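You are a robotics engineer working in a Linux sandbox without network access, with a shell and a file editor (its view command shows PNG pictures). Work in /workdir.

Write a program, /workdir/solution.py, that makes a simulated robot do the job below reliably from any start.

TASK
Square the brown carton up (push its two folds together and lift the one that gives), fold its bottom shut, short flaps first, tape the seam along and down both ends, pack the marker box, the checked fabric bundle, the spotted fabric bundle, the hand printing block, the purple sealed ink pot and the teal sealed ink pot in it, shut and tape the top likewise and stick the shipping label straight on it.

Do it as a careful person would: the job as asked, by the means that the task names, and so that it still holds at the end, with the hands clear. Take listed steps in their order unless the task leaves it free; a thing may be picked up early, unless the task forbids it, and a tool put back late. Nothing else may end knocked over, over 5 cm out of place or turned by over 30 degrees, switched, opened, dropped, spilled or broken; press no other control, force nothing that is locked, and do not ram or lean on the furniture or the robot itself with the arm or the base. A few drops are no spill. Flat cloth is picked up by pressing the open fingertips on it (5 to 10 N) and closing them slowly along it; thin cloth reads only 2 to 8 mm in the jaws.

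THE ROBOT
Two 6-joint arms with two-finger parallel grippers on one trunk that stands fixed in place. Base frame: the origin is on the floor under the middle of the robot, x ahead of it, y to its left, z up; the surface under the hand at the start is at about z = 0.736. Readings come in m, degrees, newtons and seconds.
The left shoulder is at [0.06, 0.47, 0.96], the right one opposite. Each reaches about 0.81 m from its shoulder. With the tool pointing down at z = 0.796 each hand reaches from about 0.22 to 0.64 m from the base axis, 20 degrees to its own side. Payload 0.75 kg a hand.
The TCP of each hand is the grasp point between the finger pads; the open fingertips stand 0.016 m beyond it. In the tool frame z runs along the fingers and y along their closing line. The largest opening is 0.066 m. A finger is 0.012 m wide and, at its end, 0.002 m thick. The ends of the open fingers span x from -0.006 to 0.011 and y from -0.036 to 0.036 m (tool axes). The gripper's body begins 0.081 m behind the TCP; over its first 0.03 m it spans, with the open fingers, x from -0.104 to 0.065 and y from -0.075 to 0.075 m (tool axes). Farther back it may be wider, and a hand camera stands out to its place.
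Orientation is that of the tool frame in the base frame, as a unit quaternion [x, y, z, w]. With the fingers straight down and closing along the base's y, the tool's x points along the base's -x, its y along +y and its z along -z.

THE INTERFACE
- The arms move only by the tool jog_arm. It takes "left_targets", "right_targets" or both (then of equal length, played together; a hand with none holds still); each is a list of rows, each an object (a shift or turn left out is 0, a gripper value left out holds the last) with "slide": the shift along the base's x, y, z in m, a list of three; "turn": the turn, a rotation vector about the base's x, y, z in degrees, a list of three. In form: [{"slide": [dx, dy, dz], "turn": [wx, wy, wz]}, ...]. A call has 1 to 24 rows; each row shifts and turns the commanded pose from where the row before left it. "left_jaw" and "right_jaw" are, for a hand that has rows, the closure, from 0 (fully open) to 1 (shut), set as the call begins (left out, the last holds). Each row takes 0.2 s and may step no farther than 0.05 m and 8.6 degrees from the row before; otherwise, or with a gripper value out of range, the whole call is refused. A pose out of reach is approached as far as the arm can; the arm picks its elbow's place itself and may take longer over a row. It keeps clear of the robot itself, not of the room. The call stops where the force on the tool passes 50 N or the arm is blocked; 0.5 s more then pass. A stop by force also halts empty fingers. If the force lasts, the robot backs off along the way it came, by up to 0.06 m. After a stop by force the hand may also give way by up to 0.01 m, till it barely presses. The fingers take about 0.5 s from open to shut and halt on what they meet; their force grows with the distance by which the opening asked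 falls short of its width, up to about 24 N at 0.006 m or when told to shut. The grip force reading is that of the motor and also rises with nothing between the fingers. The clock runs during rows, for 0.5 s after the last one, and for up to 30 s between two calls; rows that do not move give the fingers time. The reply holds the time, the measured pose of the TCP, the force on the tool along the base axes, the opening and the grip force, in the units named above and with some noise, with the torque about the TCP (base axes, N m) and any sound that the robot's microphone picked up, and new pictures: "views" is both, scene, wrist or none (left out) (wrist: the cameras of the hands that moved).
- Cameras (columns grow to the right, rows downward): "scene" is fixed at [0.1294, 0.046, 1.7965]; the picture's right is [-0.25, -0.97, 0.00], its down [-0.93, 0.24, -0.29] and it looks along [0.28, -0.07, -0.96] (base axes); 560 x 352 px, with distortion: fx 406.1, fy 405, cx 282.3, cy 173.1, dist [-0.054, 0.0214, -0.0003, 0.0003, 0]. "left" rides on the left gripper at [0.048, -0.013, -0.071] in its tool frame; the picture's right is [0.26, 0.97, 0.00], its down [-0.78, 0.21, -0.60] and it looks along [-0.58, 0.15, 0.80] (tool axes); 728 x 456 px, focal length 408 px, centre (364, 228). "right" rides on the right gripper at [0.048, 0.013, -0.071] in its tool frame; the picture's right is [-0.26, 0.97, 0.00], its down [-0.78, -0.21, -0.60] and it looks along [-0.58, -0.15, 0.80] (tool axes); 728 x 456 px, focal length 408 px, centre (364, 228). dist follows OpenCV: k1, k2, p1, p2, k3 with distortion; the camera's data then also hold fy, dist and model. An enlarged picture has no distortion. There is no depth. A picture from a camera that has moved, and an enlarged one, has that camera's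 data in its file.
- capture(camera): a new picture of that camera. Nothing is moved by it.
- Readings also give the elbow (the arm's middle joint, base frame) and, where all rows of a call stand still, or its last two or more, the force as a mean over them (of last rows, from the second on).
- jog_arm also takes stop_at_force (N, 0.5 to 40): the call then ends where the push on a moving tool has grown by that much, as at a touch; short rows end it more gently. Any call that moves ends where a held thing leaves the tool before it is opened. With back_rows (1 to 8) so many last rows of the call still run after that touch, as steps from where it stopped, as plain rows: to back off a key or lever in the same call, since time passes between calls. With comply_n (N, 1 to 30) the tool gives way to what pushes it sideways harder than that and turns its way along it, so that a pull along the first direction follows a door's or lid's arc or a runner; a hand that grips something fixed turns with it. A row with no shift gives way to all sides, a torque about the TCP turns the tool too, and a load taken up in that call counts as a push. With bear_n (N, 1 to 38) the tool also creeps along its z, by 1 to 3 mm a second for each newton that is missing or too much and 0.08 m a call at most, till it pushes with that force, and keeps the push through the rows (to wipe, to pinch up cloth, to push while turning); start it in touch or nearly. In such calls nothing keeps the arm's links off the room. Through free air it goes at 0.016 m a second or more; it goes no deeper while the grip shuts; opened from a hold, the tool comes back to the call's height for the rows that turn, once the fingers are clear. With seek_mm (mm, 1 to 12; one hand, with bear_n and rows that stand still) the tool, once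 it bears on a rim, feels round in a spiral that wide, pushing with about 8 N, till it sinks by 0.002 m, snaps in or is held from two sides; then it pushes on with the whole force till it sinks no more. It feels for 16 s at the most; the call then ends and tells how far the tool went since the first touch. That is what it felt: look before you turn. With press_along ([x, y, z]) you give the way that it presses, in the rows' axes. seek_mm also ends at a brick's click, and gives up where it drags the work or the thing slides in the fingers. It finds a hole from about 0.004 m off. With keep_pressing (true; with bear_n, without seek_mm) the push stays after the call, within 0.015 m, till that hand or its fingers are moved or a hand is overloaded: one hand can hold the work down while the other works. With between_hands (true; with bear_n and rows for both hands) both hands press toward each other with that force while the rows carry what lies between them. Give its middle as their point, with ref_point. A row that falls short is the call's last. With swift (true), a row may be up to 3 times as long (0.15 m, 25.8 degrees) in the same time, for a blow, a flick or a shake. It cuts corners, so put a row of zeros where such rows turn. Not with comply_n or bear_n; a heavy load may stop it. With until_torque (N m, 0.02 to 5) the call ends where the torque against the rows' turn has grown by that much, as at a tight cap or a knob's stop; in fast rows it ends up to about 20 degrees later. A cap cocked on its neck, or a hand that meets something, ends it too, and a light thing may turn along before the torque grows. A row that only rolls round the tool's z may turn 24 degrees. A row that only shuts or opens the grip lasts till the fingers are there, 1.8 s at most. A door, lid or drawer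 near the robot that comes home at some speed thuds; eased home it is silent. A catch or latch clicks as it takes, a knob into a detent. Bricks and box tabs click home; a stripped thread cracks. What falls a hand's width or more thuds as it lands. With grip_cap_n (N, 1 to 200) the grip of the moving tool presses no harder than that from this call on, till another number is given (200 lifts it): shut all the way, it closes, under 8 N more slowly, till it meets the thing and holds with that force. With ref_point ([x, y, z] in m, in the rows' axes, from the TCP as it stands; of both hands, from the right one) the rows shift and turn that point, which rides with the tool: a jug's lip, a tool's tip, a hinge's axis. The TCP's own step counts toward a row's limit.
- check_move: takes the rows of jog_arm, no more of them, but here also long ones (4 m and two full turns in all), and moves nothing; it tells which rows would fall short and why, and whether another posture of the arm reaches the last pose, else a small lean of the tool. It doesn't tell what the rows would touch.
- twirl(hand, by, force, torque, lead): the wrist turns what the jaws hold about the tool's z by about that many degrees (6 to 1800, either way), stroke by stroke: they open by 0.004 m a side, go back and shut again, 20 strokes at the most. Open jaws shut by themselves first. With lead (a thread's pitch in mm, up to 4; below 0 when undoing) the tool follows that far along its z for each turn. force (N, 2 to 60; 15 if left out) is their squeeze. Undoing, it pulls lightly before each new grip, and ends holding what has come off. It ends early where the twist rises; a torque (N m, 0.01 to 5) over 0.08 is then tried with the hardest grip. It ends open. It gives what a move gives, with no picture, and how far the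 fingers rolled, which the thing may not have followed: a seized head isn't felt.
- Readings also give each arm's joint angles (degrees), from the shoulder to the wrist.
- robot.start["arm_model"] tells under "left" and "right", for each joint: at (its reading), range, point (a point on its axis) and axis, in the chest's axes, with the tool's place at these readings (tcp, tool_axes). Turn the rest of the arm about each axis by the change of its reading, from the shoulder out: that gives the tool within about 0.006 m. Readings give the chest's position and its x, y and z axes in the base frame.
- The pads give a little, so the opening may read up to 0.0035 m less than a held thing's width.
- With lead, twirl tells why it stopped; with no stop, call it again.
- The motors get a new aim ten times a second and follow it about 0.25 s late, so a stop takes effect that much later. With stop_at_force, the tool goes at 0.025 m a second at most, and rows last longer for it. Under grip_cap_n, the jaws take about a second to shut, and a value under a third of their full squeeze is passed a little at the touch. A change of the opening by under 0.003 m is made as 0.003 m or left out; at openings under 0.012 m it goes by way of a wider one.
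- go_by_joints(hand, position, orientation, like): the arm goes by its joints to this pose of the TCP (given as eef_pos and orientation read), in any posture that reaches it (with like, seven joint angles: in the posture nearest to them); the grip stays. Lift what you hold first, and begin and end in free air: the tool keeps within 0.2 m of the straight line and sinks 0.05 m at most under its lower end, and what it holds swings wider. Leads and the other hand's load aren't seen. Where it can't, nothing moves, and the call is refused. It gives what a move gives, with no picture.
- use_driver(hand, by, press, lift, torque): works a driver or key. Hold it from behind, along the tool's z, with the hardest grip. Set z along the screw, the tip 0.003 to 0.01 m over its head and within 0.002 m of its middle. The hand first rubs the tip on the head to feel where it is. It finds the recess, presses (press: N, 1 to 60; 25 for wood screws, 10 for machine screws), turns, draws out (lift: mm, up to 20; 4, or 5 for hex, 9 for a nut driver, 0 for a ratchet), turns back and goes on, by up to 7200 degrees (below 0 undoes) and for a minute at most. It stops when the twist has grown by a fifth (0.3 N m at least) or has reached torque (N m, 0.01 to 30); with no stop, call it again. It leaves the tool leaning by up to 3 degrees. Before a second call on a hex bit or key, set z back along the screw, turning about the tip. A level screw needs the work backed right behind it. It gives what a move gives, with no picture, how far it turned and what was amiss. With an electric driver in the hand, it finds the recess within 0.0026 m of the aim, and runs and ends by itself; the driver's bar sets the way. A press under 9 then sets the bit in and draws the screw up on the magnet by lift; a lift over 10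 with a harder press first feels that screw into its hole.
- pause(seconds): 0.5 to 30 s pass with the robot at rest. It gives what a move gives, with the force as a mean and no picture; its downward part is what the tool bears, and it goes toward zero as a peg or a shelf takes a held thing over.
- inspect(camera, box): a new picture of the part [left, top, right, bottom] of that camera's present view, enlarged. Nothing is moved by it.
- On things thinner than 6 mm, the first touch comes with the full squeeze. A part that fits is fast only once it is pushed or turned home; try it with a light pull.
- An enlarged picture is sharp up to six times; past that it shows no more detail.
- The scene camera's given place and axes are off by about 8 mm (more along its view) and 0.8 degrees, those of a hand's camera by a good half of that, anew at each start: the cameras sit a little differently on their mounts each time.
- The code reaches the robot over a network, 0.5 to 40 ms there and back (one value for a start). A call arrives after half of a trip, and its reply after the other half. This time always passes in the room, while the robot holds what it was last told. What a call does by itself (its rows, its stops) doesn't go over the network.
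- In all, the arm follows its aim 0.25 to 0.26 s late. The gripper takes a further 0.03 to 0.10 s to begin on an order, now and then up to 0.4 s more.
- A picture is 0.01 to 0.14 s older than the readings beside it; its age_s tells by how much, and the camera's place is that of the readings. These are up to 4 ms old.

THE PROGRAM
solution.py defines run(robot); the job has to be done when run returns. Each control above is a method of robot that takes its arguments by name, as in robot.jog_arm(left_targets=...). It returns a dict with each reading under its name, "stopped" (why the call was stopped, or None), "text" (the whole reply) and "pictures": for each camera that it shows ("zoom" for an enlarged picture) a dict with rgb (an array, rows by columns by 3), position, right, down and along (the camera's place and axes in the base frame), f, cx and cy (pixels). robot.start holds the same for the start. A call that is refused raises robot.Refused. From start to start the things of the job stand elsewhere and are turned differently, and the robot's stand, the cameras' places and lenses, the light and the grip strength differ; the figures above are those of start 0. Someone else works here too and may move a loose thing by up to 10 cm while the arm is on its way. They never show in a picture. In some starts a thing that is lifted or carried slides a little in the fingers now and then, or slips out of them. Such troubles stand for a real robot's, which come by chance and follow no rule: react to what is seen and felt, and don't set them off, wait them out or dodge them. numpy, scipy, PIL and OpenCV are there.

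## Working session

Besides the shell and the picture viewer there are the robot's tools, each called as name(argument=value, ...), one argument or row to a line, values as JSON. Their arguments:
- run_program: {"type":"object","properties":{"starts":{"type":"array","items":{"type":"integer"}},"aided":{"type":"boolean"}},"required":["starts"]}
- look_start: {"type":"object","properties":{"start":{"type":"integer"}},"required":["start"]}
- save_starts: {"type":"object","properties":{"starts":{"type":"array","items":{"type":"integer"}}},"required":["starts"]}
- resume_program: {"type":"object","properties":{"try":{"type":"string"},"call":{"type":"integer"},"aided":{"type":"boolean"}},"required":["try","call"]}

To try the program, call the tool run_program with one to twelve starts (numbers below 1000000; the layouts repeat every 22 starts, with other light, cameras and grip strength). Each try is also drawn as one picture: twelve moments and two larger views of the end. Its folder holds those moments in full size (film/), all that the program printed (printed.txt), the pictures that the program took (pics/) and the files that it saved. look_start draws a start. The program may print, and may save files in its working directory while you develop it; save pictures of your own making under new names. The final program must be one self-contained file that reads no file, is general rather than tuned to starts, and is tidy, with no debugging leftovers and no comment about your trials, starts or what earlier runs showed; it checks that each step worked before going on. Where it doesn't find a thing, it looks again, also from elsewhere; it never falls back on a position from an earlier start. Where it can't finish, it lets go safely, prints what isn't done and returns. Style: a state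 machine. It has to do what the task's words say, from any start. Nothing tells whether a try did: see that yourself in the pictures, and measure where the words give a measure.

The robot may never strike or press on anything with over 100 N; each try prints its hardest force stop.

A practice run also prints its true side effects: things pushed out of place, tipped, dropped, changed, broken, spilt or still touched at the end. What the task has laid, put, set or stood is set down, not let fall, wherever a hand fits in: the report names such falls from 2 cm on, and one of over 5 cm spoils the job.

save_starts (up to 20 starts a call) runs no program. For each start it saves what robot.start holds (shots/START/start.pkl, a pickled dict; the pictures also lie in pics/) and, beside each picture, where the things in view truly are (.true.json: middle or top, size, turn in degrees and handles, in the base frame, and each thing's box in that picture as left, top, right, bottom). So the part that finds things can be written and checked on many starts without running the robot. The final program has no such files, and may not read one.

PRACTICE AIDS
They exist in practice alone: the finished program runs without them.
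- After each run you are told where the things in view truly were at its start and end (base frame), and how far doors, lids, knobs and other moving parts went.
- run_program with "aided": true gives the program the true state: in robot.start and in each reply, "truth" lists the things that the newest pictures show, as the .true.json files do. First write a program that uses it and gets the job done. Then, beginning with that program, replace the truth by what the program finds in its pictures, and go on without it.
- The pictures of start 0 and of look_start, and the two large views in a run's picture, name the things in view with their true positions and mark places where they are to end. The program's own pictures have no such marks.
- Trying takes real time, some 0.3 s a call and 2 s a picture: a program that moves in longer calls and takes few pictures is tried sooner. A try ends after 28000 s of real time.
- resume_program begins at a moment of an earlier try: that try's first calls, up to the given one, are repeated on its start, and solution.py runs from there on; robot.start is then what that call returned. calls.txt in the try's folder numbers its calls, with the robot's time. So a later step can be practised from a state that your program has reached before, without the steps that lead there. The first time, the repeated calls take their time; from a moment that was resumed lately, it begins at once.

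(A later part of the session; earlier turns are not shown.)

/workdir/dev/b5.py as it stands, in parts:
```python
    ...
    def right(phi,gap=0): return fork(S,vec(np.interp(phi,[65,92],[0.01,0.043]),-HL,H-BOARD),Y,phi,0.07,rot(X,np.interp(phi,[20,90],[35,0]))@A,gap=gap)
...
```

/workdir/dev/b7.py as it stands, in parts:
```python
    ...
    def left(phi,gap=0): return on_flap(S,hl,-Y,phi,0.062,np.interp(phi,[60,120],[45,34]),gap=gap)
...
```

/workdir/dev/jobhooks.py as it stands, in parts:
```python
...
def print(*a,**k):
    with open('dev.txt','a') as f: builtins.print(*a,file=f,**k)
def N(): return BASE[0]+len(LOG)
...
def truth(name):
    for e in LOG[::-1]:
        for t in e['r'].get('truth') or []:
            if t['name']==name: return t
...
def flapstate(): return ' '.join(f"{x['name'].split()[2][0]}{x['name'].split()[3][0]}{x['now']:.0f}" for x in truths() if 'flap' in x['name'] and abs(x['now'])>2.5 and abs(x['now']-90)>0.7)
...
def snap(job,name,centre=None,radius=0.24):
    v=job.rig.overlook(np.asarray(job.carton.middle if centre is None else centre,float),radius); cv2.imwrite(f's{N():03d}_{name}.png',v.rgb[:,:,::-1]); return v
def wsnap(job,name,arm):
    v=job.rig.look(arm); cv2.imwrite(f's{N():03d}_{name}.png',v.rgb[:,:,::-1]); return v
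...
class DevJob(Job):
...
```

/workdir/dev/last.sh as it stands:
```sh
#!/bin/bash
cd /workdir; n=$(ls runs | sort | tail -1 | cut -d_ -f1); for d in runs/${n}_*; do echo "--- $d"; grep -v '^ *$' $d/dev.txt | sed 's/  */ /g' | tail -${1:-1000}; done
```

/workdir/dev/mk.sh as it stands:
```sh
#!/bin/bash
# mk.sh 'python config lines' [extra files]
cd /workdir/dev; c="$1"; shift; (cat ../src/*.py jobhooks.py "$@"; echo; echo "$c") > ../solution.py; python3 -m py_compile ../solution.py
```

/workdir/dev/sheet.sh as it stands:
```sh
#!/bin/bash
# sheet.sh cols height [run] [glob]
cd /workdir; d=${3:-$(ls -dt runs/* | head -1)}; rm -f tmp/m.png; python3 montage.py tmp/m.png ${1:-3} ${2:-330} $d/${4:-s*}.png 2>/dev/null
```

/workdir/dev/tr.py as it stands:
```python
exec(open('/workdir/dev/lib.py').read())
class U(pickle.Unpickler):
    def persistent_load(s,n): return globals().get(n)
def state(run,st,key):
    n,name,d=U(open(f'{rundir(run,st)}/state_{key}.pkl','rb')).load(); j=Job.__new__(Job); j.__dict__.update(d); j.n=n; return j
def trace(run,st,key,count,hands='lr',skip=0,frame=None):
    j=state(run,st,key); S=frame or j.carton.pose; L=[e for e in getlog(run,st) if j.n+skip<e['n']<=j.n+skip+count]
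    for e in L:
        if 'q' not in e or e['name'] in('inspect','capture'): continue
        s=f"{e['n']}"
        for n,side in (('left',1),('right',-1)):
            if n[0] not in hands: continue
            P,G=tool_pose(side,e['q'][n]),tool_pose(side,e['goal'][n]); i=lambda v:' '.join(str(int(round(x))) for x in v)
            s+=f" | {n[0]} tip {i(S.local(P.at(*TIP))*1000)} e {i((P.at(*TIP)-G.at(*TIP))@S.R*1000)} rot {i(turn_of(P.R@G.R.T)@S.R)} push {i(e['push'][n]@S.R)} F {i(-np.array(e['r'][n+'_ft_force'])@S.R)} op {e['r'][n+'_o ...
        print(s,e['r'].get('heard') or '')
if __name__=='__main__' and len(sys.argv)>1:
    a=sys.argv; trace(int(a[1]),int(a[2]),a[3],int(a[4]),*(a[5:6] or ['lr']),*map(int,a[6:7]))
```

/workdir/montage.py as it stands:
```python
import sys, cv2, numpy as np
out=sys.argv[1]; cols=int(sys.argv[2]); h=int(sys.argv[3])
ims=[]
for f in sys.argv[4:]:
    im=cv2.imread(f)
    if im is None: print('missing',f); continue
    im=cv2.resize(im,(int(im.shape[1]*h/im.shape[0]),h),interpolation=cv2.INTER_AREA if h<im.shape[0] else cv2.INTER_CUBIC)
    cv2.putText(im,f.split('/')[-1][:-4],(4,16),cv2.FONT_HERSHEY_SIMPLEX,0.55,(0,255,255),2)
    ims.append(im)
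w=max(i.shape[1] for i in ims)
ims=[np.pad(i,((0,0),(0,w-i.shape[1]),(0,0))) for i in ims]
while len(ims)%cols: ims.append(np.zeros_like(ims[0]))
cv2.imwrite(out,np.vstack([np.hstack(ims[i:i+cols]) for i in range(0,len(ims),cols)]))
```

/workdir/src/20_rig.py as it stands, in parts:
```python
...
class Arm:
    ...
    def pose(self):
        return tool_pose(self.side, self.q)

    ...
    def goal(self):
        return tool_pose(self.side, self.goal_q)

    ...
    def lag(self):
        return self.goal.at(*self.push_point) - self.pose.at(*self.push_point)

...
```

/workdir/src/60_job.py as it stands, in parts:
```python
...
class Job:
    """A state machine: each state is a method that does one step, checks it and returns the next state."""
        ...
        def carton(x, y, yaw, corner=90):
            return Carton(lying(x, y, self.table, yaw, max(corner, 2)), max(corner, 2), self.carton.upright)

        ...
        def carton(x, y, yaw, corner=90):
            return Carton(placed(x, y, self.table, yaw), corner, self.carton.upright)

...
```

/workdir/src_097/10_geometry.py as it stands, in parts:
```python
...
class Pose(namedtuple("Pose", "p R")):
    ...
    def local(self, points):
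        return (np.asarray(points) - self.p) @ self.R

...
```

```bash
cd /workdir && python3 dev/tr.py 102 18 fold_front 12; echo; python3 dev/tr.py 102 4 fold_front 24; echo;  python3 dev/tr.py 102 6 take_good 9 l | tail -4
```

```text
160 | l tip 78 64 194 e 0 1 1 rot 0 1 0 push 0 0 -6 F 2 1 -5 op 2.9 | r tip -96 -39 246 e -1 1 -2 rot 0 0 0 push 0 0 0 F 7 -2 0 op 0.0 
161 | l tip 77 63 194 e -1 1 1 rot 0 0 0 push -4 0 0 F -8 -6 2 op 2.9 | r tip -75 -41 247 e 0 -1 -1 rot 0 0 0 push 4 0 -1 F 13 -3 1 op 0.0 
162 | l tip 77 63 194 e -1 1 1 rot 0 0 0 push -5 0 0 F -8 -5 0 op 4.2 | r tip -59 -46 239 e -1 -6 -4 rot 0 0 -1 push 5 0 -3 F 16 -2 0 op 0.0 
163 | l tip 87 62 195 e 9 0 2 rot 0 0 1 push -4 0 0 F -8 -3 1 op 4.4 | r tip -47 -50 227 e -3 -10 -7 rot 0 0 -1 push 4 0 -4 F 17 -1 -2 op 0.0 
164 | l tip 96 62 195 e 18 -1 2 rot 0 1 2 push -3 0 0 F -6 0 1 op 4.4 | r tip -40 -54 211 e -5 -14 -11 rot -1 1 -1 push 3 0 -6 F 19 1 -3 op 0.0 
165 | l tip 104 61 195 e 26 -1 2 rot -1 1 3 push -2 0 0 F -8 -1 0 op 4.4 | r tip -35 -56 194 e -8 -16 -16 rot -1 2 -1 push 2 0 -7 F 19 1 -2 op 0.0 
166 | l tip 110 61 195 e 32 -1 2 rot -1 1 4 push 0 0 0 F -7 -3 2 op 4.4 | r tip -30 -54 184 e -7 -14 -11 rot 0 1 -1 push 0 0 -5 F 15 2 -6 op 0.0 
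167 | l tip 108 61 195 e 30 -1 2 rot -1 1 4 push 0 0 0 F -5 -2 0 op 4.4 | r tip -35 -48 167 e -12 -8 -28 rot -1 3 0 push 0 0 -18 F 3 2 -3 op 0.0 
168 | l tip 115 60 201 e 33 -3 6 rot -1 1 5 push 0 0 0 F -2 7 1 op 3.8 | r tip -35 -48 166 e -12 -8 -28 rot -1 3 0 push 0 0 -18 F 6 2 -3 op 0.0 
169 | l tip 86 63 200 e 5 1 5 rot 0 0 1 push 0 0 0 F 1 2 1 op 35.7 | r tip -35 -44 167 e -12 -4 -28 rot -1 3 1 push 0 0 -18 F 3 0 -3 op 0.0 
170 | l tip 69 137 266 e 0 0 1 rot 0 0 0 push 0 0 0 F 0 2 6 op 35.7 | r tip -35 -42 167 e -12 -2 -28 rot -1 3 1 push 0 0 -18 F 3 -1 -2 op 0.0 

158 | l tip 81 64 191 e 0 3 -2 rot 0 1 0 push 0 0 -6 F 0 0 -6 op 2.5 | r tip -95 -39 248 e -1 1 -1 rot 0 0 0 push 0 0 0 F 8 -2 0 op 0.0 
159 | l tip 80 63 193 e -1 1 0 rot 0 0 0 push -6 0 0 F -4 2 1 op 2.5 | r tip -74 -41 247 e 0 -1 -1 rot 0 0 0 push 6 0 -1 F 14 -2 0 op 0.0 
160 | l tip 80 63 193 e -1 1 -1 rot 0 0 0 push -6 0 0 F -5 0 1 op 2.5 | r tip -58 -42 240 e -1 -2 -3 rot 0 0 0 push 6 0 -4 F 16 -2 -3 op 0.0 
161 | l tip 79 63 192 e -2 1 -1 rot 1 0 -1 push -5 0 0 F -3 2 1 op 2.8 | r tip -45 -44 232 e 0 -4 -2 rot 0 0 -1 push 5 0 -5 F 13 -1 -5 op 0.0 
162 | l tip 79 63 192 e -2 1 -1 rot 0 0 0 push -4 0 0 F -4 -1 3 op 2.5 | r tip -34 -43 220 e 0 -3 -2 rot 0 0 0 push 4 0 -7 F 10 -1 -6 op 0.0 
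163 | l tip 78 63 193 e -2 1 0 rot 0 1 0 push -2 0 0 F -1 2 2 op 2.5 | r tip -28 -43 206 e -1 -3 -3 rot 0 0 0 push 2 0 -7 F 8 -1 -6 op 0.0 
164 | l tip 79 64 192 e -2 2 -1 rot 0 1 0 push 0 0 0 F 0 0 4 op 2.5 | r tip -23 -40 194 e 0 0 -1 rot 0 0 0 push 0 0 -5 F 7 -2 -8 op 0.0 
165 | l tip 79 64 191 e -1 2 -2 rot 0 1 0 push 0 0 0 F 0 0 4 op 2.5 | r tip -23 -40 193 e 0 0 -2 rot 0 0 0 push 0 0 -18 F -3 -1 -20 op 0.0 
166 | l tip 83 63 193 e -1 1 -2 rot 0 0 0 push 0 0 0 F 6 10 5 op 2.5 | r tip -23 -40 193 e 0 0 -2 rot 0 0 0 push 0 0 -18 F -1 0 -18 op 0.0 
167 | l tip 83 63 193 e 0 1 -2 rot 0 1 0 push 0 0 0 F 0 0 -1 op 35.4 | r tip -23 -40 193 e 0 0 -2 rot 0 0 0 push 0 0 -18 F -1 0 -19 op 0.0 
168 | l tip 72 136 266 e 0 -1 1 rot 0 0 0 push 0 0 0 F -1 1 6 op 35.7 | r tip -23 -40 193 e 0 0 -2 rot 0 0 0 push 0 0 -18 F -2 0 -20 op 0.0 
170 | l tip -27 111 377 e 0 1 0 rot 0 0 0 push 0 0 0 F 3 1 5 op 35.7 | r tip -23 -40 193 e 0 0 -2 rot 0 0 0 push 0 0 -18 F -1 0 -20 op 0.0 
171 | l tip -82 158 331 e 2 -1 3 rot -1 0 0 push 0 0 0 F 3 2 3 op 35.7 | r tip -23 -40 193 e 0 0 -2 rot 0 0 0 push 0 0 -18 F -1 0 -18 op 0.0 
172 | l tip 54 208 316 e 0 1 1 rot 0 0 0 push 0 0 0 F 1 3 6 op 35.7 | r tip -23 -41 193 e 0 -1 -2 rot 0 0 0 push 0 0 -18 F -1 -1 -20 op 0.0 
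173 | l tip 63 46 255 e -1 -1 0 rot 0 0 0 push 0 0 0 F -2 -11 2 op 35.7 | r tip -23 -41 193 e 0 -1 -2 rot 0 0 0 push 0 0 -18 F -1 0 -19 op 0.0 
174 | l tip 18 46 235 e -6 2 -3 rot 0 0 0 push -4 0 -4 F -7 -9 -2 op 35.9 | r tip -23 -40 193 e 0 0 -2 rot 0 0 0 push 0 0 -18 F -2 0 -18 op 0.0 
175 | l tip 13 45 224 e 1 1 -2 rot 0 0 0 push -2 0 -4 F -5 -9 -5 op 35.9 | r tip -23 -40 191 e 0 0 -3 rot 0 0 0 push 0 0 -18 F -3 2 -18 op 0.0 
176 | l tip 12 42 214 e 8 -1 3 rot 0 0 0 push -1 0 -4 F -2 -1 -14 op 36.3 | r tip -24 -40 191 e -1 0 -4 rot 0 0 0 push 0 0 -18 F -4 1 -17 op 0.0 
177 | l tip 8 38 211 e 8 -5 18 rot -2 -1 0 push 0 0 -5 F -2 -4 -22 op 38.0 | r tip -24 -40 190 e -1 0 -4 rot 0 0 0 push 0 0 -18 F -4 2 -17 op 0.0 
178 | l tip 8 38 211 e 8 -5 18 rot -2 -1 0 push 0 0 -15 F 0 0 -29 op 37.7 | r tip -24 -40 191 e -1 0 -3 rot 0 1 0 push 0 0 0 F -1 0 3 op 0.0 
179 | l tip 8 38 211 e 8 -5 17 rot -2 -1 -1 push 0 0 -15 F -1 -3 -26 op 37.7 | r tip -51 -92 274 e -1 0 -1 rot 0 0 0 push 0 0 0 F -2 1 6 op 0.0 
180 | l tip 8 38 211 e 8 -5 17 rot -2 -1 -1 push 0 0 -15 F -1 -2 -25 op 37.7 | r tip -469 -174 352 e 0 1 -1 rot 0 0 0 push 0 0 0 F -4 5 -4 op 0.0 

347 | l tip 278 248 55 e 0 0 2 rot 0 0 0 push 0 0 0 F -3 1 -4 op 64.8 
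348 | l tip 279 249 52 e 0 1 0 rot 0 0 0 push 0 0 0 F 18 -5 -3 op 64.8 
350 | l tip 277 248 8 e -1 0 1 rot 0 0 0 push 0 0 0 F 15 -4 -5 op 64.8 
351 | l tip 279 248 8 e 0 0 1 rot 0 0 0 push 0 0 0 F 14 -3 -4 op 51.8 
```

```bash
cd /workdir && cat > dev/x.py <<'E'

def T(j,tag):
    snap(j,str(tag),None,0.2); R=j.carton.pose.R; t=truth('brown carton')
    print('  ',N(),tag,(j.carton.pose.local(t['centre'])*1000).round(),flapstate(),'yaw',t['yaw'],'t',t['tilt'],'eL',(-j.left.lag()@R*1000).round(),'eR',((j.right.pose.p-j.right.goal.p)@R*1000).round(),f'k {j.crease_strength:.2f}')
_bend=Job.bend
def bend(self,stroke,folds,brace=None):
    T(self,'pre')
    for f in (30,45,45,45,60,75,90):
        _bend(self,stroke,[f],brace); T(self,f)
    wsnap(self,'r',self.right)
DevJob.bend=bend
E
dev/mk.sh "RESUME=('102_start4','fold_back'); STOP='take_gun'" x.py
```

```text
(no output)
```

resume_program(
  try="102_start4",
  call=165,
  aided=true,
)

```text
start 4: the program ran to its end; ended at 262 s after 28 calls; force stops 0; side effects: kit carton back bottom is still touched; picture: runs/103_start4/film.png
truly, at the start (base frame, m): brown carton middle [0.362, 0.085, 0.733], turned -79.0 degrees; marker box middle [0.574, 0.275, 0.741], turned -74.0 degrees; brown carton inside top [0.318, 0.076, 0.82], turned -79.0 degrees; checked fabric bundle middle [0.327, 0.349, 0.747], turned -76.0 degrees; spotted fabric bundle middle [0.5, 0.399, 0.747], turned -63.0 degrees; hand printing block middle [0.457, 0.276, 0.753], turned -64.0 degrees; sealed ink pot middle [0.289, 0.257, 0.752], turned -59.0 degrees; sealed ink pot middle [0.383, 0.287, 0.752], turned -81.0 degrees; shipping label middle [0.523, -0.508, 0.807], turned -67.0 degrees; brown carton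 back wall middle [0.396, -0.082, 0.743], turned to 178.0 degrees (shut 90.0, open 0.0); brown carton back bottom flap middle [0.304, -0.1, 0.743], turned to 0.0 degrees (shut 90.0, open 0.0); brown carton back top flap middle [0.488, -0.063, 0.743], turned to 0.0 degrees (shut 90.0, open 0.0); brown carton front bottom flap middle [0.27, 0.066, 0.733], turned to 0.0 degrees (shut 90.0, open 0.0); brown carton left wall middle [0.355, 0.119, 0.74], turned to 2.0 degrees (shut 90.0, open 0.0); brown carton left bottom flap middle [0.267, 0.101, 0.74], turned to 0.0 degrees (shut 90.0, open 0.0); brown carton front top flap middle [0.454, 0.103, 0.733], turned to 0.0 degrees (shut 90.0, open 0.0)
truly, at the end (base frame, m): brown carton middle [0.351, -0.148, 0.866], turned -36.0 degrees; marker box middle [0.574, 0.275, 0.741], turned -74.0 degrees; brown carton inside top [0.401, -0.077, 0.911], turned -36.0 degrees; checked fabric bundle middle [0.327, 0.349, 0.747], turned -76.0 degrees; spotted fabric bundle middle [0.5, 0.399, 0.747], turned -63.0 degrees; hand printing block middle [0.457, 0.276, 0.753], turned -64.0 degrees; sealed ink pot middle [0.289, 0.257, 0.752], turned -59.0 degrees; sealed ink pot middle [0.383, 0.287, 0.752], turned -81.0 degrees; shipping label middle [0.523, -0.508, 0.807], turned -67.0 degrees; brown carton back bottom flap middle [0.438, -0.037, 0.946], turned to 48.7 degrees (shut 90.0, open 0.0); brown carton left bottom flap middle [0.339, -0.034, 0.914], turned to 88.9 degrees (shut 90.0, open 0.0); brown carton front bottom flap middle [0.371, -0.12, 0.943], turned to 52.9 degrees (shut 90.0, open 0.0); brown carton back wall middle [0.457, -0.01, 0.867], turned to 92.1 degrees (shut 90.0, open 0.0); brown carton left wall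 middle [0.305, -0.008, 0.867], turned to 87.9 degrees (shut 90.0, open 0.0); brown carton right bottom flap middle [0.469, -0.124, 0.914], turned to 88.8 degrees (shut 90.0, open 0.0); brown carton left top flap middle [0.305, -0.007, 0.777], turned to -1.2 degrees (shut 90.0, open 0.0)
truly, parts that move: brown carton back wall turns from 90 (shut) to 0 (open) degrees: 178 at the start, 76.6 to 178 on the way, 92.1 at the end; brown carton back bottom flap turns from 90 (shut) to 0 (open) degrees: 0 at the start, -10.6 to 48.7 on the way, 48.7 at the end; brown carton back top flap turns from 90 (shut) to 0 (open) degrees: 0 at the start, -0.7 to 0.4 on the way, -0.1 at the end; brown carton front bottom flap turns from 90 (shut) to 0 (open) degrees: 0 at the start, -3 to 90.3 on the way, 52.9 at the end; brown carton left wall turns from 90 (shut) to 0 (open) degrees: 2 at the start, 2 to 103.4 on the way, 87.9 at the end; brown carton left bottom flap turns from 90 (shut) to 0 (open) degrees: 0 at the start, 0 to 93.8 on the way, 88.9 at the end; brown carton front top flap turns from 90 (shut) to 0 (open) degrees: 0 at the start, 0 to 17.6 on the way, 17.6 at the end; brown carton left top flap turns from 90 (shut) to 0 (open) degrees: 0 at the start, -1.3 to 0.2 on the way, -1.2 at the end
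```

```bash
cd /workdir && dev/last.sh; dev/sheet.sh 3 380
```

```text
--- runs/103_start4
== 165 fold_back t=230 k=0.81
 card 0.87 table 0.017 169 seen [ 0.418 -0.051] 53 th 90/88 err [-3. -2. -2.] -1.0 t90 bb21
 174 pre [-84. -1. 138.] bb21 yaw -36.0 t 90 eL [-1. -1. 1.] eR [-0. -0. -1.] k 0.81
 176 30 [-91. -1. 138.] bb31 ft5 yaw -36.0 t 90 eL [-9. 2. -2.] eR [-0. -0. -1.] k 0.63
 178 45 [-95. -1. 137.] bb38 ft8 yaw -36.0 t 90 eL [-4. 1. 1.] eR [-0. -0. -2.] k 0.58
 180 45 [-96. -1. 137.] bb38 ft8 yaw -36.0 t 90 eL [-4. 0. -0.] eR [-1. -0. -2.] k 0.55
 182 45 [-96. -1. 137.] bb38 ft8 yaw -36.0 t 90 eL [-4. -0. -0.] eR [-1. -0. -2.] k 0.55
 184 60 [-105. -1. 136.] bb42 ft13 yaw -36.0 t 89 eL [ 2. -2. 1.] eR [-1. -0. -3.] k 0.59
 186 75 [-112. -1. 134.] bb45 ft18 yaw -36.0 t 89 eL [10. -3. 4.] eR [-1. -0. -4.] k 0.75
 188 90 [-116. -4. 134.] bb48 ft18 yaw -36.0 t 89 eL [ 9. -6. 18.] eR [-1. -0. -4.] k 1.33
 card 0.61 table 0.007 193 seen [ 0.401 -0.077] 54 th 90/88 err [-2. 1. -0.] -0.5 t90 bb49 lb89 fb53 rb89
== 193 take_gun t=262 k=1.33
end 193
```

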